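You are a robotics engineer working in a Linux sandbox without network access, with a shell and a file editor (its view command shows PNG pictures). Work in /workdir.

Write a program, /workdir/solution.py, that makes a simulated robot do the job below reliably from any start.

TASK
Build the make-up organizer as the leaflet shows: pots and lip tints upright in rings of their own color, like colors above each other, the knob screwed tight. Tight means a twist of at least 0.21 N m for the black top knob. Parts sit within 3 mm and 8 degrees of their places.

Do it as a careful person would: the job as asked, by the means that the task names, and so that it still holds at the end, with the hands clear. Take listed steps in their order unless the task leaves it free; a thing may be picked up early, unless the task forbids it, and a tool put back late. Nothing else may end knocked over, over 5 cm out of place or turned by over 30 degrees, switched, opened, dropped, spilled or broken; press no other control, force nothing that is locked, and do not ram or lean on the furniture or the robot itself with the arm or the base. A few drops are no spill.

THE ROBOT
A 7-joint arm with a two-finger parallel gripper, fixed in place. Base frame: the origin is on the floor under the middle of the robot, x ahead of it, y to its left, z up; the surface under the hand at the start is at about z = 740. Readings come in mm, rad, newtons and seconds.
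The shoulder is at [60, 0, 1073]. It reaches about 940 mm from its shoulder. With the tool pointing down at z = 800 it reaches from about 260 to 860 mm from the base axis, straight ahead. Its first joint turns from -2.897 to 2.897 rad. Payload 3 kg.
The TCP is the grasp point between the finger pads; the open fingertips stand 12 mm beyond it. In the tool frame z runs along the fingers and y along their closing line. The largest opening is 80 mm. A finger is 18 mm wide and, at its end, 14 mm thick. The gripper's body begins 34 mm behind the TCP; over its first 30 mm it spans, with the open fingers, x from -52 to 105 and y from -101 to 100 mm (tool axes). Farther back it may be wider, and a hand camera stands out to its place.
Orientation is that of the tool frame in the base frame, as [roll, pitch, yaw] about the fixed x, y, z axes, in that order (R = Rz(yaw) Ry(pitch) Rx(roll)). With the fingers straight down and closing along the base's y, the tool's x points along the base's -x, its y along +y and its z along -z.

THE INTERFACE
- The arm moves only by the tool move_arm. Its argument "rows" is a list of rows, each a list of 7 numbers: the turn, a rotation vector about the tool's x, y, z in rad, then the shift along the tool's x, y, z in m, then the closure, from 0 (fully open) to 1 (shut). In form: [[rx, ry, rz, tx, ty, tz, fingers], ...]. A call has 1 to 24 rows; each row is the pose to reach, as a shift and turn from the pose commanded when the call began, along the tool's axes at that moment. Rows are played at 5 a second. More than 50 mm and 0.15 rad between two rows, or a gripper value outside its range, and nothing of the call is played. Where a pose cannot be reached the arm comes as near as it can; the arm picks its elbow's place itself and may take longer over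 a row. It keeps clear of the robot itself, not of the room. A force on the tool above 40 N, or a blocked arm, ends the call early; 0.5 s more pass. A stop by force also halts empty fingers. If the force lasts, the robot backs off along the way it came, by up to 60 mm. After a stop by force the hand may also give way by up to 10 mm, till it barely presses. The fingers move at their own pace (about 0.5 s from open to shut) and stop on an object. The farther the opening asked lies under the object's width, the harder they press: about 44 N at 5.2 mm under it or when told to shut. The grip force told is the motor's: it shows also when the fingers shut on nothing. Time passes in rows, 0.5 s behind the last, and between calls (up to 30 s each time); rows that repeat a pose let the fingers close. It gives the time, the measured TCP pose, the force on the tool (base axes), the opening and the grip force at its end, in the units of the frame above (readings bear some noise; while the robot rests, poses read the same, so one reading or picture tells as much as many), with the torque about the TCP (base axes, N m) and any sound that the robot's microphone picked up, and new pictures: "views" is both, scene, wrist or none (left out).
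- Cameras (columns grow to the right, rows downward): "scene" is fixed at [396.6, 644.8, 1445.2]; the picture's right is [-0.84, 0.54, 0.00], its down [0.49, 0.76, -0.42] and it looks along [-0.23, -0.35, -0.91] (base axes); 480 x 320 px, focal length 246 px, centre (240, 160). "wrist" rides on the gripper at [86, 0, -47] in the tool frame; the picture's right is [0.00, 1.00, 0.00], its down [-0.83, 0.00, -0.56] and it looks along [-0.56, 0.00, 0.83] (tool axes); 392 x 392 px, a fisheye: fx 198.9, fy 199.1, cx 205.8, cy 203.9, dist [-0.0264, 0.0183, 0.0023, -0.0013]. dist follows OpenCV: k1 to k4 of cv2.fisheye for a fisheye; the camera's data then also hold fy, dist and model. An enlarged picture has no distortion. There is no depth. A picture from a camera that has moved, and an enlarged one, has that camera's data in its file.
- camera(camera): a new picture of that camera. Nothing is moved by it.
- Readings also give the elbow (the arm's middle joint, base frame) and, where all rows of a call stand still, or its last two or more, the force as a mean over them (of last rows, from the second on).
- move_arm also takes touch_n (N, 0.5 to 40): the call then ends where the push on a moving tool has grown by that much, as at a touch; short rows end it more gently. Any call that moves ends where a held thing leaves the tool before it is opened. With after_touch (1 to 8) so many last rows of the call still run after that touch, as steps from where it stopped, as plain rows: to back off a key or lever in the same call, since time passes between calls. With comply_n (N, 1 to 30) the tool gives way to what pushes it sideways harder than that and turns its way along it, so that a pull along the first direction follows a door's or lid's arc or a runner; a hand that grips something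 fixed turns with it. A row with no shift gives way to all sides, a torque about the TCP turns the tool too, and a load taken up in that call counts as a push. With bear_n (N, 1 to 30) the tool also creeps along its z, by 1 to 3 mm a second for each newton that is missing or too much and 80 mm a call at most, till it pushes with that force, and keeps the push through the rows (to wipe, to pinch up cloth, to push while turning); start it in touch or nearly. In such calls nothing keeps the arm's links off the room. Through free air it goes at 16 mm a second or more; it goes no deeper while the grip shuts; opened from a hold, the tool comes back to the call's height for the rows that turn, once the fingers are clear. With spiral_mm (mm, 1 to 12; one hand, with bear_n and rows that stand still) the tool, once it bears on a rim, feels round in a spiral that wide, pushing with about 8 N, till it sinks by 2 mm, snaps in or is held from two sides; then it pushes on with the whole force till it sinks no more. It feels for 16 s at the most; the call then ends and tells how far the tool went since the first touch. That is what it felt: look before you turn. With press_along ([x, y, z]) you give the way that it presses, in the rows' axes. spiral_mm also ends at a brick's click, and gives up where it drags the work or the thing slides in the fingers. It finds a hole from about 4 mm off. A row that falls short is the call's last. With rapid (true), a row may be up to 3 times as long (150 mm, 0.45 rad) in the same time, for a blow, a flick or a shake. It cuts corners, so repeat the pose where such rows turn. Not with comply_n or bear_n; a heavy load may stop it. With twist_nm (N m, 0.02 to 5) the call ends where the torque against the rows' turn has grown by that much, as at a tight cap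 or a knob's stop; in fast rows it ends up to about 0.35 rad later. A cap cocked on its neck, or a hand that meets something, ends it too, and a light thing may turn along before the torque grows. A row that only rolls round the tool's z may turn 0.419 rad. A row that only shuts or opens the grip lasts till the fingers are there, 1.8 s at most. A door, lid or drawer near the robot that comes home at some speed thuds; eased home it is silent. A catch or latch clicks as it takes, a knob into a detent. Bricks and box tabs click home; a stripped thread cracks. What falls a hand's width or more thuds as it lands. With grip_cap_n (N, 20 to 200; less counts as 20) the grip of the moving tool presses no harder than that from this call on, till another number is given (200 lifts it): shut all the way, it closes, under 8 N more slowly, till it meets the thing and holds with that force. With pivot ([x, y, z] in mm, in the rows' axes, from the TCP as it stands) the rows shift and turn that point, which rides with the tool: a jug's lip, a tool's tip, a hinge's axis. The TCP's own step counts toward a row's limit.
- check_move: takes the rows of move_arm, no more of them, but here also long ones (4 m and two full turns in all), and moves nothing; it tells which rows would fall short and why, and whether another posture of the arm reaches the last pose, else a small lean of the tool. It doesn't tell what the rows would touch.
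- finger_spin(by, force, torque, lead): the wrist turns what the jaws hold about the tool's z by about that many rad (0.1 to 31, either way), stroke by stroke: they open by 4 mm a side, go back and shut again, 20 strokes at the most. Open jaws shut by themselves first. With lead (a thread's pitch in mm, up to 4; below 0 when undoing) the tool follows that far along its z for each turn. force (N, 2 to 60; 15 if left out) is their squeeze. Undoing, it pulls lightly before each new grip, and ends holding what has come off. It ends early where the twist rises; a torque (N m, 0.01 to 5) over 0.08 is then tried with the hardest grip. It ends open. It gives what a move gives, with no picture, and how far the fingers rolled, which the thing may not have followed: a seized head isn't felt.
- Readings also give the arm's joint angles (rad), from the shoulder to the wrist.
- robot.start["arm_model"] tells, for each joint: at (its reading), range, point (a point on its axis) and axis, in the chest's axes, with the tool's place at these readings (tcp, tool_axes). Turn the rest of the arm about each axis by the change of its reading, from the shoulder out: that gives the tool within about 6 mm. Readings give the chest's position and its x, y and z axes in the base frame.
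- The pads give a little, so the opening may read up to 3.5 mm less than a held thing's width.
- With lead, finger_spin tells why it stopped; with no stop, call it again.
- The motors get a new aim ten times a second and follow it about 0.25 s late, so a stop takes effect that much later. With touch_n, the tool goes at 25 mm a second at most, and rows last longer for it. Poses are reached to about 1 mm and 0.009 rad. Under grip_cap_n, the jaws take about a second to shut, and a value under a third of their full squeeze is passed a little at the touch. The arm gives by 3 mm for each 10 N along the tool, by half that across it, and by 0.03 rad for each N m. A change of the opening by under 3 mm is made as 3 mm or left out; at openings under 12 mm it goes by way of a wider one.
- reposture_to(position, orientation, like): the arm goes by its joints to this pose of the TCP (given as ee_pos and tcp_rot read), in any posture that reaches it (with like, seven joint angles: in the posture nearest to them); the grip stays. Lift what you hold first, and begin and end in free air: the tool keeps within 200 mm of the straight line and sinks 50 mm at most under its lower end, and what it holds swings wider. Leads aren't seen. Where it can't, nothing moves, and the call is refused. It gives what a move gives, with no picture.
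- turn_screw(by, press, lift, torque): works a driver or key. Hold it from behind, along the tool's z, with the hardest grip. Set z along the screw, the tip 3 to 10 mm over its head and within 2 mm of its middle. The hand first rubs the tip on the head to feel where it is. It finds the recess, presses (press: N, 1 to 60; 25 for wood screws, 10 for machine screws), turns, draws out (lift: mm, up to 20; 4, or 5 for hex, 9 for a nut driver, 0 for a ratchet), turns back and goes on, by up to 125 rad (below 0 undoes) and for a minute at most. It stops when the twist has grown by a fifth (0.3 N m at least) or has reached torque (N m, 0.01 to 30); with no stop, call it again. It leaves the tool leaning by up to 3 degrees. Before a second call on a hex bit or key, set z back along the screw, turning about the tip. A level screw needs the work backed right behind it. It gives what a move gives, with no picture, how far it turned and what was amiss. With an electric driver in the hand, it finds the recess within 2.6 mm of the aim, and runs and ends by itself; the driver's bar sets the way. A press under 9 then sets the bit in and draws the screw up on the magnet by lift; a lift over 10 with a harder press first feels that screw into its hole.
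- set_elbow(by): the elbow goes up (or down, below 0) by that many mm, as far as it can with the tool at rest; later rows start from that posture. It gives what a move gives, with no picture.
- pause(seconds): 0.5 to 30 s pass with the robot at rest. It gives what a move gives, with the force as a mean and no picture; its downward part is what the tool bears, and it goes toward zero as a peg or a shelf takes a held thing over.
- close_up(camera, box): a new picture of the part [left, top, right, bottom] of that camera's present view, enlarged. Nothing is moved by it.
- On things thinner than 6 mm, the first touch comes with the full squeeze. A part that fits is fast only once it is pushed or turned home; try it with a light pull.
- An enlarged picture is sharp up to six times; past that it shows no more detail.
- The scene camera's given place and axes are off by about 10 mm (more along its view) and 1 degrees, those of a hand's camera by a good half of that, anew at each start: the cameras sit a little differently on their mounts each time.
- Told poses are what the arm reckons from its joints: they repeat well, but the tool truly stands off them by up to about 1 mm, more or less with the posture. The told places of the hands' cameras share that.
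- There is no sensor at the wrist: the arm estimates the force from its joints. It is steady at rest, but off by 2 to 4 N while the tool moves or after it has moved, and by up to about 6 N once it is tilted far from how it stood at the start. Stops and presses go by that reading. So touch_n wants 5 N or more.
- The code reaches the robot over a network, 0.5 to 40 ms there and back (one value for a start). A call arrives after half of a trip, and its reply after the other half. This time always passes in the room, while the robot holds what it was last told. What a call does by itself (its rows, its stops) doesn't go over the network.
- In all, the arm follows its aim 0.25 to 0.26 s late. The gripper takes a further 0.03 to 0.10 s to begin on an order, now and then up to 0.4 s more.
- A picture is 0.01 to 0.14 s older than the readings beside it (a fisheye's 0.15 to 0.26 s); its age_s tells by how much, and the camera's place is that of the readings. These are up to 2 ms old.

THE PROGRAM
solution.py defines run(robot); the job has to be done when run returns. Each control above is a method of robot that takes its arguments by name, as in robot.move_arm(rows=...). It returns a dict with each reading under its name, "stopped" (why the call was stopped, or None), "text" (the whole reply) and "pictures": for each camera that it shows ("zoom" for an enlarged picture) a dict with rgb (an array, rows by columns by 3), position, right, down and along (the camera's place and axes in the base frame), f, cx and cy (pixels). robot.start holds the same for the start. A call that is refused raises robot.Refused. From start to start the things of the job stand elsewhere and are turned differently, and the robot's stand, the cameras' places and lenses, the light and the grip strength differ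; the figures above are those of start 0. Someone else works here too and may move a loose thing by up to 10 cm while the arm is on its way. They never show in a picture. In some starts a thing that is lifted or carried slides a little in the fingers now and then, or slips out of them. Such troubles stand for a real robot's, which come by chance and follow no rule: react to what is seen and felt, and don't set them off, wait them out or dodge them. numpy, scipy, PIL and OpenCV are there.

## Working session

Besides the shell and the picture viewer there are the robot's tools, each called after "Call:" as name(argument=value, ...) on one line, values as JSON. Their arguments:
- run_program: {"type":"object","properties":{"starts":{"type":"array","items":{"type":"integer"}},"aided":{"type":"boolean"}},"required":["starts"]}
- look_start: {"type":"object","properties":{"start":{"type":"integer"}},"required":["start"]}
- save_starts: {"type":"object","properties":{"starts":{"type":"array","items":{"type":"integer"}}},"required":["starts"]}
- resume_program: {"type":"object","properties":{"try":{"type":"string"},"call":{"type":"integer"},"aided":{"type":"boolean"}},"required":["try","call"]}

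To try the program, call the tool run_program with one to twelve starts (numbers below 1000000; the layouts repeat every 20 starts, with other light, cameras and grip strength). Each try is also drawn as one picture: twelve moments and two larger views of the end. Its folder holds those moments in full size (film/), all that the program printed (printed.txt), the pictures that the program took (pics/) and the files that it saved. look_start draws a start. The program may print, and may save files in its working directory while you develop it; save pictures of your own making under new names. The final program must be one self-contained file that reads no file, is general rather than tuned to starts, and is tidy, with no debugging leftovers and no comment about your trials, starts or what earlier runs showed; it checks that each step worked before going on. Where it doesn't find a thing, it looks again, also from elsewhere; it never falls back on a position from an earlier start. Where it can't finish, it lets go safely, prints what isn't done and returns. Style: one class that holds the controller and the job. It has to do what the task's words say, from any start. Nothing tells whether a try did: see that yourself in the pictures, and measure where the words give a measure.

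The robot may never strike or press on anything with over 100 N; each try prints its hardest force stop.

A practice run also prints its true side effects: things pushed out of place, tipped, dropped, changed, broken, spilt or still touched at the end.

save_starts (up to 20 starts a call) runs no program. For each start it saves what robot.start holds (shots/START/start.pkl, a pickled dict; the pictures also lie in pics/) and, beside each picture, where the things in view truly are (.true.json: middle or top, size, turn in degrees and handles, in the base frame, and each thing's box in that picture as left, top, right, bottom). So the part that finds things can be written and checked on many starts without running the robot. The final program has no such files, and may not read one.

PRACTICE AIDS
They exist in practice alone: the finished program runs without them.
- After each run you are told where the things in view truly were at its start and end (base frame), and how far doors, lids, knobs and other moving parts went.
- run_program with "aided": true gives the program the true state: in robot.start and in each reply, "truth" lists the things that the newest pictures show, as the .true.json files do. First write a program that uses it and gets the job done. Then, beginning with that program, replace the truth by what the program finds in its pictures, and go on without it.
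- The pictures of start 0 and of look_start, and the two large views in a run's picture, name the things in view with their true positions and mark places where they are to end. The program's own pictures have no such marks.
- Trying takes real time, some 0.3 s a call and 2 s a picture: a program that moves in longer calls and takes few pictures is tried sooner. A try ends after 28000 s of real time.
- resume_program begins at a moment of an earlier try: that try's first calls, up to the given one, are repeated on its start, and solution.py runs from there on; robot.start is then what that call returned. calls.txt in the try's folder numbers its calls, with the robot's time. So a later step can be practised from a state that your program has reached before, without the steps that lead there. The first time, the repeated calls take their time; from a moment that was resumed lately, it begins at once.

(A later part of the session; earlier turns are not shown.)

```bash
cd /workdir; cat src/e_find.py
```

```text
    # ------------------------------------------------------------ looking

    def look_around(self, target, distance, radius, count, leans=(0, 0.3), but=None, earlier=()):
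        """Pictures of the target from sides that differ as much as reach and room allow."""
        target = np.asarray(target, float)
        rotations = np.array([downward(heading, lean) for heading in np.arange(16) * np.pi / 8 for lean in leans])
        tools = pose(target - rotations @ (distance * VIEW + CAMERA), rotations)
        points = carry(tools, self.load_points(self.opening))
        tools = tools[(self.postures(tools)[1] > 0.2) & (gaps(points, self.obstacles(self.held)).min(1) > 14)
                      & (points[..., 2].min(1) > 78)]
        if not len(tools):
            return self.look_around(target, distance + 50, radius, count, (0.3, 0, -0.3), but) if distance < 420 else []
        eyes = carry(tools, [CAMERA])[:, 0]
        spots = target + lattice((-8, 8), (-8, 8), (0, 8))
        clear = np.array([(free_run(eye, spots, self.obstacles(but)) > 1).mean() for eye in eyes])
        sides = [unit(self.eye(picture)[:3, 3] - target) for picture in earlier]
        pictures = []
        while len(pictures) < count and clear.max() > -1:
            novelty = np.min([np.linalg.norm(unit(eyes - target) - side, axis=1) for side in sides]
                             + [np.full(len(tools), 0.8)], 0)
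            best = np.argmax(2 * clear + novelty - 0.08 * np.array([apart(t, self.aim)[1] for t in tools]))
            clear[best] = -9
            if self.reachable(tools[best]):
                self.travel(tools[best])
                pictures.append(self.snap(target, radius))
                sides.append(unit(eyes[best] - target))
        return pictures

    def spot_base(self, picture, axes):
        """The best match for the base's four rings in one picture, and its score."""
        views = self.views([picture], [])
        key = np.array([*np.multiply(CORNERS['purple'], POT_RING), PLATE])
        rotations = np.array([yaw(angle) for angle in np.arange(36) * np.pi / 18])
        results = [self.search(BASE, pose(seed - rotations @ key, rotations), views, (5, 5, 0), (0, 0, 0.08))
                   for seed in self.seeds('purple', views, (*axes, [PLATE]))[:12]]
        whole = [result for result in results if self.pixels(views[0], carry(result[1], BASE.skin))[2].mean() > 0.8]
        return max([(0, None)] + whole, key=lambda result: result[0])

    def feel_height(self):
        """Touches the top of the rod, which tells the site's height better than pictures do."""
        tools = pose((0, 0, ROD_TOP + 12), [downward(angle) for angle in QUARTERS])
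        tool = tools[self.postures(tools)[1].clip(None, 0.4).argmax()]
        self.travel(raised(tool, 12), 0)
        touched = self.go(raised(tool, -7), 2, touch_n=5)
        error = self.tool()[2, 3] - tool[2, 3]
        self.go(raised(self.aim, 40))
        self.set_jaws(80)
        felt = touched and abs(error) < 5
        self.set_site(self.site @ pose((0, 0, error * felt)))
        return felt

    def find_site(self):
        """Finds the base, then measures its place and the hand camera's seat from close by."""
        room = np.arange(-100, 1000, 6), np.arange(-1000, 1000, 6)
        for azimuth in (None, 0.8, 0, -0.8, 1.6, -1.6):
            self.set_site(pose((0, 0, 752)))
            self.fixtures, self.leaflet, self.mount = [block((-2000, 2000), (-2000, 2000), (-100, 120))], [], np.eye(4)
            pictures = []
            if azimuth is not None:
                pictures = self.look_around(yaw(azimuth) @ (620, 0, 0), 420, 400, 1, (0.3,))
            pictures.append(self.develop(self.robot.camera(camera='scene')['pictures']['scene'], wrist=False))
            score, found = max((self.spot_base(picture, room) for picture in pictures), key=lambda result: result[0])
            if score < 0.1:
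                continue
            self.set_site(self.site @ found)
            self.fixtures, self.leaflet = BOARD_SOLIDS + BASE_SOLIDS, leaflet(175, 0)
            pictures = self.look_around((0, 0, 20), 310, 160, 1, (0.5, 0.3))
            score, found = self.spot_base(pictures[0], [np.arange(-200, 200, 4)] * 2) if pictures else (0, None)
            if score < 0.15:
                continue
            self.set_site(self.site @ found)
            pictures += self.look_around((0, 0, 20), 290, 120, 3, (-0.2, -0.05), earlier=pictures)
            if self.calibrate(pictures) < 0.2:
                continue
            pictures += self.look_around((0, 0, 20), 260, 120, 3, (0.45, 0.3), earlier=pictures[:1])
            if self.calibrate(pictures) > 0.45:
                if self.feel_height():
                    self.calibrate(pictures, rise=0.05)
                board = lattice(np.r_[-115:-95:5, 95:120:5], np.arange(-120, 100, 8), [0])
                self.board = np.median(np.vstack([view.hsv[v, u][seen] for view in self.views(pictures, self.fixtures)
                                                  for v, u, seen in [self.pixels(view, board)]]), 0)
                return pictures
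        raise RuntimeError('the base was not found')

    def find_leaflet(self, pictures):
        """Finds the line on which the leaflet stands, so that the hand can keep clear of it.
        There the view turns lighter and less green."""
        xs, ys = np.arange(165.0, 260), np.arange(-120.0, 121, 10)
        strips = lattice(xs, ys, [TABLE]).reshape(len(xs), -1, 3).swapaxes(0, 1)
        feet = []
        for view in self.views([p for p in pictures if self.eye(p)[0, 3] < 190], self.fixtures):
            v, u, seen = self.pixels(view, strips)
            steps = ndimage.gaussian_filter1d(view.lab[v, u, :2], 2.5, 1, order=1).min(2)
            steps *= ndimage.minimum_filter1d(seen, 11)
            feet += [(xs[row.argmax()], y) for row, y in zip(steps, ys) if row.max() > 0.5]
        if len(feet) > 10:
            x, y = np.array(feet).T
            lines = lattice(xs, np.arange(-0.2, 0.2, 0.01))
            foot, slope = lines[(abs(lines[:, :1] + lines[:, 1:] * y - x) < 2).sum(1).argmax()]
            self.leaflet = leaflet(foot - 2, -slope)

    def bore(self, placed, views):
        """How plainly the knob's hole shows as a dark spot where this pose has it, from -1 to 1."""
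        points = carry(placed, [(*at, -11) for radius in (1.6, 7.5) for at in radius * circle(12)])
        shades = []
        for view in views:
            v, u, seen = self.pixels(view, points)
            if seen.all() and unit(points[0] - view.eye[:3, 3]) @ placed[:3, 2] > 0.35:
                hole, face = np.median(view.hsv[v, u, 2].reshape(2, -1), 1) + 0.02
                shades.append(np.clip((0.83 - hole / face) / 0.15, -1, 1))
        return np.sum(shades) / (len(shades) + 0.5)

    def overlap(self, part, placed):
        """A rough measure, in mm, of how far the part would reach into other things at this pose."""
        points = part.shape.skin * 0.9
        if part.flat:
            points = lattice(*[np.arange(1 - side / 2, side / 2, 2.5) for side in part.size * (1, 0.4, 1)])
        points = carry(placed, points)
        inside = np.zeros(len(points), bool)
        for other in self.parts:
            if other is part or other.pose is None:
                continue
            if other is not self.tier:
                inside |= (abs(carry(inv(other.pose), points)) < other.size / 2 + (0.5 if other.flat else -3)).all(1)
            elif not other.done:
                inside |= gaps(points, self.solids_of(other, other.pose)) < 0
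            elif part.kind in SQUAT:
                inside |= (gaps(points, self.solids_of(other, other.pose)) < -1.5) & (points[:, 2] > TIER_SEAT)
        return max(25 * inside.mean(), -5 * gaps(points, CLIP_JAWS).min() - 6, -2 * gaps(points, GROUND).min() - 2)

    def rate(self, part, start, views, solids, reaches=(4, 3, 2, 1.2, 1)):
        """Fits the part from a rough pose, freely and as resting level. Gives the better score and pose."""
        def scored(placed, support):
            points = carry(placed, np.vstack([part.shape.points[::3], part.shape.skin]))
            air = gaps(points, props, 25)
            feet = points[air < max(air.min(), 0) + 7, :2] - placed[:2, 3]
            overhang = -(feet @ circle(12).T).max(0).min()
            astray = max(air.min() - 5, overhang / 3 - 2, -gaps(points, self.leaflet).min() - 15, EDGE - placed[0, 3])
            astray = max(min(astray, 6), min(self.overlap(part, placed), 12))
            share = 0.62 if part.flat else 0.5
            score = share * support + (1 - share) * self.match(part.shape, placed[None], views)[0] - astray / 20
            score -= 0.2 * max(2 - sum(self.pixels(view, points, np.inf)[2].mean() for view in views), 0)
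            return score + (0.1 * self.bore(placed, views) if part.kind == 'knob' else 0), placed

        props = self.fixtures + self.loose_solids(part)
        score, placed = scored(*self.fit(part.shape, start, views, solids, np.repeat((3, 0.1), 3), reaches))
        axis = abs(placed[2, :3]).argmax()
        if part.flat or axis == 2 and abs(placed[2, 2]) > 0.8:
            level = swing(placed[:3, axis], UP * np.sign(placed[2, axis])) @ placed[:3, :3]
        else:
            axis, level = 0, swing(placed[:3, 2], unit(placed[:3, 2] * (1, 1, 0))) @ placed[:3, :3]
        grounds = np.array(BOARD_SOLIDS[:2] + BASE_BLOCKS[:1])
        height = grounds[beside(placed[None, :3, 3], grounds)[0] < 0, 7].max() + part.size[axis] / 2
        far = part.flat and score < SURE + 0.2
        if abs(height - placed[2, 3]) < 4 + 10 * far and apart(placed, pose(rotation=level))[1] < 0.3 + 0.2 * far:
            resting = scored(*self.fit(part.shape, pose((*placed[:2, 3], height), level), views, solids,
                                       np.array([3, 3, 0.1, 1e-4, 1e-4, 0.1]), reaches if far else reaches[-3:]))
            return max((score, placed), (resting[0] + 0.06, resting[1]), key=lambda result: result[0])
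        return score, placed

    def locate(self, part, pictures, low, high, hints=(), decoys=()):
        """The best score and pose for the part, lying in any way between two corners but not at the decoys."""
        if not pictures:
            return 0, None
        solids = self.obstacles(part)
        views = self.views(pictures, solids)
        turns = np.array([yaw(angle) for angle in np.arange(16) * np.pi / 8])
        stances = {'tier': [turns], 'collar': [turns[:1], turns @ turn([np.pi / 2, 0, 0])]}.get(
            part.kind, [turns, turns @ turn([np.pi / 2, 0, 0])] + [turn([[np.pi, 0, 0]])] * part.round)
        if part.kind == 'tier':
            stances.append(turn(self.random.uniform(-0.9, 0.9, (900, 3)) * (1, 1, 0)) @ turns[np.arange(900) % 16])
        else:
            for count, pitch in [(700, 0.05), (900, 0.5), (900, 1.6)] if part.flat else [(200, 0.1)]:
                angles = self.random.uniform(-1, 1, (count, 3)) * (np.pi, pitch, np.pi)
                stances.append(Rotation.from_euler('xyz', angles).as_matrix())
        keys = part.shape.skin[part.shape.colors == COLORS.index(part.color)]
        seeds = self.seeds(part.color, views, [np.arange(a, b, 6) for a, b in zip(low, high)])
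        if len(seeds):
            seeds = seeds[(gaps(seeds, self.fixtures + self.loose_solids(part), 75) < 75)
                          & (gaps(seeds, self.leaflet) > -15) & (gaps(seeds, BASE_BLOCKS[1:]) > 1)]
        in_ring = (np.linalg.norm(abs(seeds[:, :2]) - POT_RING, axis=1) < 27) & (seeds[:, 2] < PLATE + 14)
        finds = [(0, None)]

        def consider(start, views):
            score, placed = self.rate(part, start, views, solids)
            if all(np.linalg.norm(placed[:3, 3] - decoy) > 25 for decoy in decoys):
                finds.append((score, placed))
                finds.sort(key=lambda find: -find[0])

        for placed in [*hints, *self.slots(part)]:
            if (placed[:3, 3] > low).all() and (placed[:3, 3] < high).all():
                consider(placed, views)
        for count, seed in enumerate(seeds[np.argsort(in_ring, kind='stable')][:14]):
            if finds[0][0] > SURE + (0.37 if part.flat and count < 3 else 0.25):
                break
            near = [view for view in views if self.pixels(view, seed + lattice(*[(-8, 8)] * 3))[2].any()]
            for rotations in stances:
                rotations = rotations[np.arange(max(128, len(rotations))) % len(rotations)]
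                shares = self.random.random((len(rotations), 1))
                anchors = self.random.choice(keys, len(rotations)) * shares + keys.mean(0) * (1 - shares)
                poses = pose(seed - (rotations @ anchors[..., None])[..., 0], rotations)
                poses = poses[np.argsort(-self.match(part.shape, poses, near))[:7]]
                spin = np.array([0.3, 0.3, 1]) * min(0.25, 8 / part.size.max())
                if len(rotations) > 128:
                    for _ in range(2):
                        poses = self.search(part.shape, poses, near, 6, 2 * spin[2], 0.3)[1][None]
                score, placed = self.search(part.shape, poses, near, 3, spin)
                if score > max(0.1, finds[0][0] - 0.35):
                    consider(placed, near)
        if part.kind in SQUAT and finds[0][0] > 0:
            middle = finds[0][1][:3, 3]
            for rotation in (*FLIPS[:2, :3, :3], *turns @ turn([np.pi / 2, 0, 0])):
                consider(pose(middle, rotation), views)
        for _ in range(3 * part.flat):
            score, placed = finds[0]
            for change in NEAR_MISSES if 0 < score < SURE + 0.37 else ():
                consider(placed @ change, views)
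            if finds[0][0] < score + 0.02:
                break
        return finds[0]

    def note(self, part, placed):
        """Keeps the part's pose; one whose ends are alike is taken to be the right way up."""
        if placed[2, 2] < 0 and (part.flat or part.kind == 'collar'):
            placed = placed @ pose(rotation=turn([np.pi, 0, 0]))
        part.pose, part.seen = placed, placed[:3, 3]

    def find_in_holders(self, pictures):
        """Finds the rails and dividers that stand in the slots of their holders."""
        parts = [part for part in self.parts if part.flat]
        for k, part in enumerate(parts):
            part.pose = pose((*HOLDERS[part.kind][k % 4], part.size[2] / 2))
        for part in parts:
            solids = self.obstacles(part)
            views = self.views(pictures, solids)
            placed, support = self.fit(part.shape, part.pose, views, solids, np.array([4, 1, 0.02, 1e-3, 1e-4, 0.01]),
                                       (6, 4, 3, 2, 1.2, 1))
            part.pose = None
            if support + self.match(part.shape, placed[None], views)[0] > 2 * SURE:
                self.note(part, placed)

    def survey(self, pictures, leans=(-0.15, 0.15), zones=ZONES, sure=SURE):
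        """Looks over the table for all parts that are missing. Doubtful finds get a closer look."""
        pictures = list(pictures)
        for zone in zones:
            pictures += self.look_around((*zone, 10), 330, 175, 3, leans)
        if all(part.pose is None for part in self.parts):
            self.find_leaflet(pictures)
            self.find_in_holders(pictures)
        for part in sorted(self.parts, key=lambda part: -part.size.prod() * (1 - part.flat)):
            decoys = []
            while part.pose is None and len(decoys) < 3:
                score, placed = self.locate(part, pictures, (-260, -520, -6), (230, 480, 150), decoys=decoys)
                if score < 0.2:
                    break
                if score > SURE + 0.2:
                    self.note(part, placed)
                elif not self.look_for(part, placed[:3, 3], 30, [placed], sure):
                    decoys.append(placed[:3, 3])

    def look_for(self, part, spot, span, hints=(), sure=SURE):
        """Looks for the part within a span of the spot, and tells whether it is there."""
        part.pose, reach = None, span + part.size.max() / 2
        pictures = self.look_around(spot, 190 + reach, reach, 3, (-0.25, 0.05, 0.3))
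        low, high = (spot - reach).clip((-np.inf, -np.inf, -6)), (spot + reach).clip(None, (np.inf, np.inf, 150))
        decoys = []
        while len(decoys) < 3:
            score, placed = self.locate(part, pictures, low, high, hints, decoys)
            if span <= 40 and score > sure:
                self.note(part, placed)
            if span <= 40 or score < 0.15 or self.look_for(part, placed[:3, 3], 15, [placed], sure):
                break
            decoys.append(placed[:3, 3])
        return part.pose is not None

    def find(self, part):
        """Finds a part that is missing: first near to where it was last, then all over the table,
        and at last with less asked of its looks."""
        for leans, sure in (((0.05, 0.35), SURE), ((-0.35, -0.1), 0.75 * SURE)):
            if part.seen is None or not self.look_for(part, np.array([*part.seen[:2], 25]), 125, sure=sure):
                self.survey([], leans, ZONES + OUTSKIRTS, sure)
            if part.pose is not None:
                return
        raise LookupError(f'the {part.name} was not found')

    def landmark(self):
        """The shape and pose of what shows best where the organizer stands."""
        return (self.tier.shape, self.tier.pose) if self.tier.done else (BASE, self.base)

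    def track_base(self):
        """Measures how far the base has slid on the board, and takes all that stands in it along."""
        form, start = self.landmark()
        views = self.views(self.look_around(start[:3, 3], 270, 110, 3, (-0.3, -0.1)), [])
        if not views:
            return
        fits, freedom = [], np.array([2, 2, 0.02, 1e-4, 1e-4, 0.03])
        for rough in (start, self.search(form, start[None], views, (8, 8, 0), (0, 0, 0.12))[1]):
            solids = slid(self.obstacles(self.held), rough @ inv(start))
            fits.append(self.fit(form, rough, views, solids, freedom, (4, 3, 2, 1.2, 1)))
        found, support = max(fits, key=lambda result: result[1])
        if support > SURE and np.dot(apart(found, start), (1, 50)) > 1:
            slide = found @ inv(start)
            self.base = slide @ self.base
            self.fixtures = BOARD_SOLIDS + slid(BASE_SOLIDS, self.base)
            for part in self.parts:
                if part.done:
                    self.note(part, slide @ part.pose)

    def confirm(self, part, expected):
        """The part's pose if a picture from here shows it where it is expected, else None."""
        solids = self.obstacles(part)
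        views = self.views([self.snap(carry(expected, part.shape.points), 14)], solids)
        spin = 1.5 / part.size.max()
        freedom = np.array([1.5, 1.5, 0.05, spin / 30, spin / 30, spin])
        placed, support = self.fit(part.shape, expected, views, solids, freedom)
        score = 0.75 * support + 0.25 * self.match(part.shape, placed[None], views)[0]
        return placed if score > SURE and apart(placed, expected)[0] < 4 else None
```

```bash
cd /workdir; python -c "import solution" && md5sum solution.py
```

```text
d2e0a92265235f4d85afc207d9737686  solution.py
```

Call:
run_program(starts=[310,311,312,313,314,315])

```text
start 310: the program ran to its end; ended at 3294 s after 1518 calls; force stops 0; side effects: none; picture: runs/069_start310/film.png
truly, at the start (base frame, mm): long side rail middle [368.0, 721.0, 767.0], turned 45.0 degrees; white divider middle [258.0, 612.0, 775.0], turned 45.0 degrees; long side rail middle [392.0, 697.0, 767.0], turned 45.0 degrees; white divider middle [283.0, 587.0, 775.0], turned 45.0 degrees; long side rail middle [417.0, 672.0, 767.0], turned 45.0 degrees; white divider middle [307.0, 562.0, 775.0], turned 45.0 degrees; long side rail middle [442.0, 647.0, 767.0], turned 45.0 degrees; white divider middle [332.0, 537.0, 775.0], turned 45.0 degrees; red blush pot middle [735.0, 314.0, 756.0], turned -96.0 degrees; pink blush pot middle [518.0, 313.0, 768.0], turned -45.0 degrees; orange blush pot middle [520.0, 200.0, 760.0], turned 132.0 degrees; purple blush pot middle [460.0, 287.0, 756.0], turned -133.0 degrees; round upper tier middle [691.0, 422.0, 763.0], turned 45.0 degrees; brass collar middle [549.0, 695.0, 750.0], turned -45.0 degrees; red lip tint middle [300.0, 438.0, 775.0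], turned -11.0 degrees; pink lip tint middle [345.0, 410.0, 775.0], turned 77.0 degrees
truly, at the end (base frame, mm): long side rail middle [442.0, 441.0, 781.0], turned 135.0 degrees; white divider middle [258.0, 612.0, 775.0], turned 45.0 degrees; long side rail middle [555.0, 441.0, 781.0], turned 45.0 degrees; white divider middle [283.0, 587.0, 775.0], turned 45.0 degrees; long side rail middle [525.0, 710.0, 759.0], turned 131.0 degrees; white divider middle [307.0, 562.0, 775.0], turned 45.0 degrees; long side rail middle [441.0, 555.0, 781.0], turned 45.0 degrees; white divider middle [332.0, 537.0, 775.0], turned 45.0 degrees; red blush pot middle [735.0, 314.0, 756.0], turned -96.0 degrees; pink blush pot middle [518.0, 313.0, 768.0], turned -45.0 degrees; orange blush pot middle [520.0, 200.0, 760.0], turned 132.0 degrees; purple blush pot middle [460.0, 287.0, 756.0], turned -133.0 degrees; round upper tier middle [691.0, 422.0, 763.0], turned 45.0 degrees; red lip tint middle [300.0, 438.0, 775.0], turned -11.0 degrees; pink lip tint middle [345.0, 410.0, 775.0], turned 77.0 degrees; orange lip tint middle [231.0, 495.0, 749.0], turned -58.0 degrees
Trying again: the brass collar cannot be gripped.
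Trying again: a move was cut short: stopped in row 3: the held thing left the tool; the commanded pose is now the measured one.
Trying again: the walnut rail is not where it was.
Trying again: the walnut rail cannot be gripped.
Trying again: the walnut rail cannot be gripped.
Trying again: the walnut rail cannot be gripped.
Trying again: the walnut rail cannot be gripped.
Trying again: the walnut rail cannot be gripped.
Trying again: the walnut rail cannot be gripped.
Trying again: the walnut rail cannot be gripped.
Trying again: the walnut rail cannot be gripped.
Trying again: the walnut rail cannot be gripped.
Trying again: the walnut rail cannot be gripped.
Trying again: the walnut rail cannot be gripped.
Trying again: the walnut rail cannot be gripped.
Trying again: the walnut rail cannot be gripped.
Trying again: the walnut rail cannot be gripped.
Trying again: the walnut rail cannot be gripped.
Trying again: the walnut rail cannot be gripped.
Trying again: the walnut rail cannot be gripped.
Trying again: the walnut rail cannot be gripped.
Trying again: the walnut rail cannot be gripped.
Trying again: the walnut rail cannot be gripped.
Trying again: the walnut rail cannot be gripped.
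Trying again: the walnut rail cannot be gripped.
Trying again: the walnut rail cannot be gripped.
Trying again: the walnut rail cannot be gripped.
Trying again: the walnut rail cannot be gripped.
Trying again: the walnut rail cannot be gripped.
Trying again: the walnut rail cannot be gripped.
Trying again: the walnut rail cannot be gripped.
Trying again: the walnut rail cannot be gripped.
Trying again: the walnut rail cannot be gripped.
Trying again: the walnut rail cannot be gripped.
Trying again: the walnut rail cannot be gripped.
Trying again: the walnut rail cannot be gripped.
Trying again: the walnut rail cannot be gripped.
Trying again: the walnut rail cannot be gripped.
Trying again: the walnut rail cannot be gripped.
Trying again: the walnut rail cannot be gripped.
Trying again: the walnut rail cannot be gripped.
Trying again: the walnut rail cannot be gripped.
Trying again: the walnut rail cannot be gripped.
Stopping: the walnut rail would not go in.
Not done: walnut rail, white divider, white divider, white divider, white divider, red pot, purple pot, pink pot, orange pot, tier, brass collar, black knob, red tint, purple tint, pink tint, orange tint.

start 311: the program ran to its end; ended at 1401 s after 651 calls; force stops 0; side effects: none; picture: runs/069_start311/film.png
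truly, at the start (base frame, mm): long side rail middle [297.0, 580.0, 767.0], turned 45.0 degrees; white divider middle [187.0, 470.0, 775.0], turned 45.0 degrees; long side rail middle [322.0, 555.0, 767.0], turned 45.0 degrees; white divider middle [212.0, 446.0, 775.0], turned 45.0 degrees; long side rail middle [346.0, 530.0, 767.0], turned 45.0 degrees; white divider middle [237.0, 421.0, 775.0], turned 45.0 degrees; long side rail middle [371.0, 506.0, 767.0], turned 45.0 degrees; white divider middle [262.0, 396.0, 775.0], turned 45.0 degrees; red blush pot middle [591.0, 112.0, 762.0], turned 129.0 degrees; pink blush pot middle [396.0, 133.0, 756.0], turned -3.0 degrees; orange blush pot middle [477.0, 28.0, 760.0], turned 136.0 degrees; purple blush pot middle [502.0, 226.0, 768.0], turned -45.0 degrees; round upper tier middle [635.0, 266.0, 763.0], turned -90.0 degrees; brass collar middle [502.0, 527.0, 750.0], turned 135.0 degrees; red lip tint middle [332.0, 215.0, 775.0], turned 24.0 degrees; pink lip tint middle [385.0, 209.0, 787.0], turned -45.0 degrees
truly, at the end (base frame, mm): long side rail middle [371.0, 299.0, 781.0], turned -45.0 degrees; white divider middle [397.0, 388.0, 789.0], turned -45.0 degrees; long side rail middle [485.0, 299.0, 781.0], turned 45.0 degrees; white divider middle [459.0, 389.0, 789.0], turned 45.0 degrees; long side rail middle [486.0, 414.0, 781.0], turned -45.0 degrees; white divider middle [398.0, 327.0, 789.0], turned -135.0 degrees; long side rail middle [371.0, 415.0, 781.0], turned 45.0 degrees; white divider middle [459.0, 327.0, 789.0], turned -45.0 degrees; red blush pot middle [429.0, 298.0, 782.0], turned 143.0 degrees; pink blush pot middle [489.0, 357.0, 782.0], turned 101.0 degrees; orange blush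 pot middle [428.0, 417.0, 782.0], turned 140.0 degrees; purple blush pot middle [369.0, 358.0, 782.0], turned -104.0 degrees; round upper tier middle [428.0, 357.0, 829.0], turned -45.0 degrees; brass collar middle [429.0, 357.0, 847.0], turned -55.0 degrees; red lip tint middle [429.0, 312.0, 857.0], turned -41.0 degrees; pink lip tint middle [473.0, 357.0, 857.0], turned 15.0 degrees
The organizer is built.

start 312: the program ran to its end; ended at 4052 s after 2301 calls; force stops 0; side effects: none; picture: runs/069_start312/film.png
truly, at the start (base frame, mm): long side rail middle [403.0, 615.0, 767.0], turned 45.0 degrees; white divider middle [293.0, 506.0, 775.0], turned 45.0 degrees; long side rail middle [428.0, 591.0, 767.0], turned 45.0 degrees; white divider middle [318.0, 481.0, 775.0], turned 45.0 degrees; long side rail middle [452.0, 566.0, 767.0], turned 45.0 degrees; white divider middle [343.0, 456.0, 775.0], turned 45.0 degrees; long side rail middle [477.0, 541.0, 767.0], turned 45.0 degrees; white divider middle [368.0, 431.0, 775.0], turned 45.0 degrees; red blush pot middle [709.0, 117.0, 756.0], turned -170.0 degrees; pink blush pot middle [387.0, 279.0, 756.0], turned 76.0 degrees; orange blush pot middle [618.0, 110.0, 768.0], turned 80.0 degrees; purple blush pot middle [551.0, 228.0, 768.0], turned 119.0 degrees; round upper tier middle [726.0, 316.0, 763.0], turned 45.0 degrees; brass collar middle [630.0, 533.0, 750.0], turned 138.0 degrees; red lip tint middle [380.0, 405.0, 787.0], turned -91.0 degrees; pink lip tint middle [324.0, 365.0, 775.0], turned -105.0 degrees
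truly, at the end (base frame, mm): long side rail middle [591.0, 335.0, 781.0], turned 45.0 degrees; white divider middle [504.0, 423.0, 789.0], turned 135.0 degrees; long side rail middle [591.0, 449.0, 781.0], turned 135.0 degrees; white divider middle [563.0, 422.0, 789.0], turned 44.0 degrees; long side rail middle [477.0, 335.0, 781.0], turned 135.0 degrees; white divider middle [504.0, 363.0, 789.0], turned -135.0 degrees; long side rail middle [476.0, 449.0, 781.0], turned 45.0 degrees; pink blush pot middle [594.0, 392.0, 782.0], turned -164.0 degrees; orange blush pot middle [534.0, 453.0, 782.0], turned 140.0 degrees; purple blush pot middle [475.0, 393.0, 782.0], turned -46.0 degrees; round upper tier middle [534.0, 392.0, 829.0], turned -45.0 degrees; brass collar middle [633.0, 546.0, 750.0], turned 175.0 degrees; orange lip tint middle [696.0, 46.0, 775.0], turned -118.0 degrees; purple lip tint middle [627.0, 272.0, 787.0], turned 48.0 degrees; black top knob middle [753.0, 292.0, 763.0], turned 149.0 degrees; organizer leaflet middle [717.0, 616.0, 873.0], turned -45.0 degrees
Trying again: a move was cut short: stopped in row 3: the held thing left the tool; the commanded pose is now the measured one.
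Trying again: the tier is not where it was.
Trying again: the brass collar cannot be gripped.
Trying again: the brass collar cannot be gripped.
Trying again: the brass collar cannot be gripped.
Trying again: the brass collar cannot be gripped.
Trying again: the brass collar cannot be gripped.
Trying again: the brass collar cannot be gripped.
Trying again: the brass collar cannot be gripped.
Trying again: the brass collar cannot be gripped.
Trying again: the brass collar cannot be gripped.
Trying again: the brass collar cannot be gripped.
Trying again: the brass collar cannot be gripped.
Trying again: the brass collar cannot be gripped.
Trying again: the brass collar cannot be gripped.
Trying again: the brass collar cannot be gripped.
Trying again: the brass collar cannot be gripped.
Trying again: the brass collar cannot be gripped.
Trying again: the brass collar cannot be gripped.
Trying again: the brass collar cannot be gripped.
Trying again: the brass collar cannot be gripped.
Trying again: the brass collar cannot be gripped.
Trying again: the brass collar cannot be gripped.
Trying again: the brass collar cannot be gripped.
Trying again: the brass collar cannot be gripped.
Trying again: the brass collar cannot be gripped.
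Trying again: the brass collar cannot be gripped.
Trying again: the brass collar cannot be gripped.
Trying again: the brass collar cannot be gripped.
Trying again: the brass collar cannot be gripped.
Trying again: the brass collar cannot be gripped.
Trying again: the brass collar cannot be gripped.
Trying again: the brass collar cannot be gripped.
Trying again: the brass collar cannot be gripped.
Trying again: the brass collar cannot be gripped.
Trying again: the brass collar cannot be gripped.
Trying again: the brass collar cannot be gripped.
Trying again: the brass collar cannot be gripped.
Trying again: the brass collar cannot be gripped.
Trying again: the brass collar cannot be gripped.
Trying again: the brass collar cannot be gripped.
Trying again: the brass collar cannot be gripped.
Trying again: the brass collar cannot be gripped.
Stopping: the brass collar would not go in.
Not done: brass collar, black knob, red tint, purple tint, pink tint, orange tint.

start 313: the program ran to its end; ended at 1301 s after 643 calls; force stops 0; side effects: none; picture: runs/069_start313/film.png
truly, at the start (base frame, mm): long side rail middle [261.0, 757.0, 767.0], turned 45.0 degrees; white divider middle [152.0, 647.0, 775.0], turned 45.0 degrees; long side rail middle [286.0, 732.0, 767.0], turned 45.0 degrees; white divider middle [177.0, 622.0, 775.0], turned 45.0 degrees; long side rail middle [311.0, 707.0, 767.0], turned 45.0 degrees; white divider middle [201.0, 598.0, 775.0], turned 45.0 degrees; long side rail middle [336.0, 682.0, 767.0], turned 45.0 degrees; white divider middle [226.0, 573.0, 775.0], turned 45.0 degrees; red blush pot middle [549.0, 328.0, 768.0], turned -154.0 degrees; pink blush pot middle [404.0, 363.0, 768.0], turned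 145.0 degrees; orange blush pot middle [500.0, 204.0, 756.0], turned -99.0 degrees; purple blush pot middle [467.0, 403.0, 768.0], turned -45.0 degrees; round upper tier middle [585.0, 458.0, 763.0], turned 45.0 degrees; brass collar middle [433.0, 699.0, 759.0], turned -71.0 degrees; red lip tint middle [313.0, 366.0, 775.0], turned -57.0 degrees; pink lip tint middle [254.0, 421.0, 775.0], turned -39.0 degrees
truly, at the end (base frame, mm): long side rail middle [336.0, 476.0, 781.0], turned 135.0 degrees; white divider middle [363.0, 563.0, 789.0], turned -45.0 degrees; long side rail middle [450.0, 591.0, 781.0], turned -45.0 degrees; white divider middle [424.0, 565.0, 789.0], turned -135.0 degrees; long side rail middle [450.0, 476.0, 781.0], turned 45.0 degrees; white divider middle [424.0, 503.0, 789.0], turned 135.0 degrees; long side rail middle [335.0, 591.0, 781.0], turned 45.0 degrees; white divider middle [362.0, 504.0, 789.0], turned 45.0 degrees; red blush pot middle [393.0, 475.0, 782.0], turned -95.0 degrees; pink blush pot middle [452.0, 534.0, 782.0], turned 161.0 degrees; orange blush pot middle [393.0, 594.0, 782.0], turned -39.0 degrees; purple blush pot middle [334.0, 535.0, 782.0], turned 150.0 degrees; round upper tier middle [392.0, 534.0, 829.0], turned -45.0 degrees; brass collar middle [392.0, 534.0, 847.0], turned -68.0 degrees; red lip tint middle [393.0, 489.0, 857.0], turned -57.0 degrees; pink lip tint middle [438.0, 534.0, 857.0], turned -43.0 degrees
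The organizer is built.

start 314: the program ran to its end; ended at 1076 s after 531 calls; force stops 0; side effects: none; picture: runs/069_start314/film.png
truly, at the start (base frame, mm): long side rail middle [332.0, 686.0, 767.0], turned 45.0 degrees; white divider middle [223.0, 576.0, 775.0], turned 45.0 degrees; long side rail middle [357.0, 661.0, 767.0], turned 45.0 degrees; white divider middle [247.0, 552.0, 775.0], turned 45.0 degrees; long side rail middle [382.0, 636.0, 767.0], turned 45.0 degrees; white divider middle [272.0, 527.0, 775.0], turned 45.0 degrees; long side rail middle [406.0, 612.0, 767.0], turned 45.0 degrees; white divider middle [297.0, 502.0, 775.0], turned 45.0 degrees; red blush pot middle [661.0, 234.0, 756.0], turned -120.0 degrees; pink blush pot middle [482.0, 277.0, 768.0], turned -45.0 degrees; orange blush pot middle [627.0, 168.0, 756.0], turned 89.0 degrees; purple blush pot middle [537.0, 332.0, 768.0], turned -45.0 degrees; round upper tier middle [655.0, 387.0, 763.0], turned 45.0 degrees; brass collar middle [505.0, 632.0, 759.0], turned -99.0 degrees; red lip tint middle [207.0, 470.0, 775.0], turned 2.0 degrees; pink lip tint middle [390.0, 281.0, 775.0], turned 150.0 degrees
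truly, at the end (base frame, mm): long side rail middle [406.0, 405.0, 781.0], turned 135.0 degrees; white divider middle [433.0, 493.0, 789.0], turned 135.0 degrees; long side rail middle [520.0, 520.0, 781.0], turned 135.0 degrees; white divider middle [432.0, 433.0, 789.0], turned -135.0 degrees; long side rail middle [521.0, 406.0, 781.0], turned 45.0 degrees; white divider middle [494.0, 433.0, 789.0], turned -45.0 degrees; long side rail middle [405.0, 520.0, 781.0], turned 45.0 degrees; white divider middle [494.0, 494.0, 789.0], turned 45.0 degrees; pink blush pot middle [522.0, 464.0, 782.0], turned 14.0 degrees; orange blush pot middle [463.0, 522.0, 782.0], turned 163.0 degrees; purple blush pot middle [404.0, 463.0, 782.0], turned 135.0 degrees; round upper tier middle [463.0, 463.0, 829.0], turned -45.0 degrees; brass collar middle [463.0, 463.0, 847.0], turned -98.0 degrees; red lip tint middle [463.0, 418.0, 857.0], turned -77.0 degrees; pink lip tint middle [508.0, 464.0, 857.0], turned 103.0 degrees; orange lip tint middle [462.0, 509.0, 857.0], turned 97.0 degrees
The organizer is built.

start 315: the program ran to its end; ended at 1125 s after 659 calls; force stops 0; side effects: none; picture: runs/069_start315/film.png
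truly, at the start (base frame, mm): long side rail middle [262.0, 686.0, 767.0], turned 45.0 degrees; white divider middle [152.0, 576.0, 775.0], turned 45.0 degrees; long side rail middle [286.0, 661.0, 767.0], turned 45.0 degrees; white divider middle [177.0, 552.0, 775.0], turned 45.0 degrees; long side rail middle [311.0, 636.0, 767.0], turned 45.0 degrees; white divider middle [202.0, 527.0, 775.0], turned 45.0 degrees; long side rail middle [336.0, 612.0, 767.0], turned 45.0 degrees; white divider middle [226.0, 502.0, 775.0], turned 45.0 degrees; red blush pot middle [606.0, 230.0, 756.0], turned -156.0 degrees; pink blush pot middle [424.0, 272.0, 768.0], turned 130.0 degrees; orange blush pot middle [500.0, 238.0, 768.0], turned 95.0 degrees; purple blush pot middle [501.0, 334.0, 768.0], turned -45.0 degrees; round upper tier middle [616.0, 392.0, 763.0], turned -33.0 degrees; brass collar middle [535.0, 494.0, 759.0], turned 135.0 degrees; red lip tint middle [250.0, 485.0, 787.0], turned -64.0 degrees; pink lip tint middle [378.0, 243.0, 775.0], turned 132.0 degrees
truly, at the end (base frame, mm): long side rail middle [336.0, 406.0, 781.0], turned -45.0 degrees; white divider middle [363.0, 493.0, 789.0], turned 135.0 degrees; long side rail middle [450.0, 406.0, 781.0], turned 45.0 degrees; white divider middle [424.0, 494.0, 789.0], turned -135.0 degrees; long side rail middle [451.0, 520.0, 781.0], turned -45.0 degrees; white divider middle [422.0, 434.0, 789.0], turned 135.0 degrees; long side rail middle [335.0, 521.0, 781.0], turned 45.0 degrees; white divider middle [362.0, 433.0, 789.0], turned 45.0 degrees; red blush pot middle [392.0, 404.0, 782.0], turned -156.0 degrees; pink blush pot middle [452.0, 463.0, 782.0], turned 145.0 degrees; orange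 blush pot middle [393.0, 524.0, 782.0], turned 66.0 degrees; purple blush pot middle [334.0, 464.0, 782.0], turned -15.0 degrees; round upper tier middle [231.0, 556.0, 766.0], turned -10.0 degrees; brass collar middle [535.0, 494.0, 759.0], turned 135.0 degrees; red lip tint middle [200.0, 501.0, 769.0], turned -43.0 degrees; pink lip tint middle [378.0, 243.0, 775.0], turned 132.0 degrees
Trying again: a move was cut short: stopped in row 3: the held thing left the tool; the commanded pose is now the measured one.
Trying again: the tier is not where it was.
Trying again: a move was cut short: stopped in row 3: the held thing left the tool; the commanded pose is now the measured one.
Trying again: the tier is not where it was.
Trying again: a move was cut short: stopped in row 3: the held thing left the tool; the commanded pose is now the measured one.
Trying again: the tier is not where it was.
Stopping: the tier was not found.
Not done: tier, brass collar, black knob, red tint, purple tint, pink tint, orange tint.
```

```bash
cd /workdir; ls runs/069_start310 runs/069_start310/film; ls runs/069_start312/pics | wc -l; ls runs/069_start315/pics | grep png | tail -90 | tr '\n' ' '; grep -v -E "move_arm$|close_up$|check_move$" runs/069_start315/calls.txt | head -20
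```

```text
runs/069_start310:
calls.txt
film
film.png
pics
printed.txt
solution.py

runs/069_start310/film:
00_0s.png
01_52s.png
02_109s.png
03_307s.png
04_480s.png
05_754s.png
06_1049s.png
07_1319s.png
08_1626s.png
09_2237s.png
10_2761s.png
11_3294s.png
1048
331_zoom.png 338_zoom.png 346_zoom.png 353_zoom.png 362_zoom.png 369_zoom.png 374_zoom.png 382_zoom.png 387_zoom.png 390_zoom.png 394_zoom.png 398_zoom.png 401_zoom.png 405_zoom.png 409_zoom.png 413_zoom.png 417_zoom.png 420_zoom.png 424_zoom.png 428_zoom.png 432_zoom.png 440_zoom.png 444_zoom.png 447_zoom.png 451_zoom.png 455_zoom.png 459_zoom.png 463_zoom.png 466_zoom.png 470_zoom.png 474_zoom.png 477_zoom.png 481_zoom.png 484_zoom.png 490_zoom.png 497_zoom.png 501_zoom.png 505_zoom.png 510_zoom.png 515_zoom.png 519_zoom.png 523_zoom.png 526_zoom.png 530_zoom.png 534_zoom.png 537_zoom.png 542_zoom.png 546_zoom.png 551_zoom.png 555_zoom.png 559_zoom.png 562_zoom.png 566_zoom.png 571_zoom.png 574_zoom.png 578_zoom.png 582_zoom.png 585_zoom.png 589_zoom.png 593_zoom.png 597_zoom.png 602_zoom.png 606_zoom.png 611_zoom.png 615_zoom.png 619_zoom.png 623_zoom.png 628_zoom.png 632_zoom.png 635_zoom.png 639_zoom.png 642_zoom.png 645_zoom.png 648_zoom.png 652_zoom.png 655_zoom.png 658_zoom.png 662_zoom.png 665_zoom.png 668_zoom.png 672_zoom.png 675_zoom.png 679_zoom.png 683_zoom.png 687_zoom.png 690_zoom.png 694_zoom.png 700_zoom.png 704_zoom.png 710_zoom.png 1 0.3 s camera
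3 4.4 s reposture_to
276 496.4 s reposture_to
500 853.7 s reposture_to
653 1108.3 s reposture_to
```

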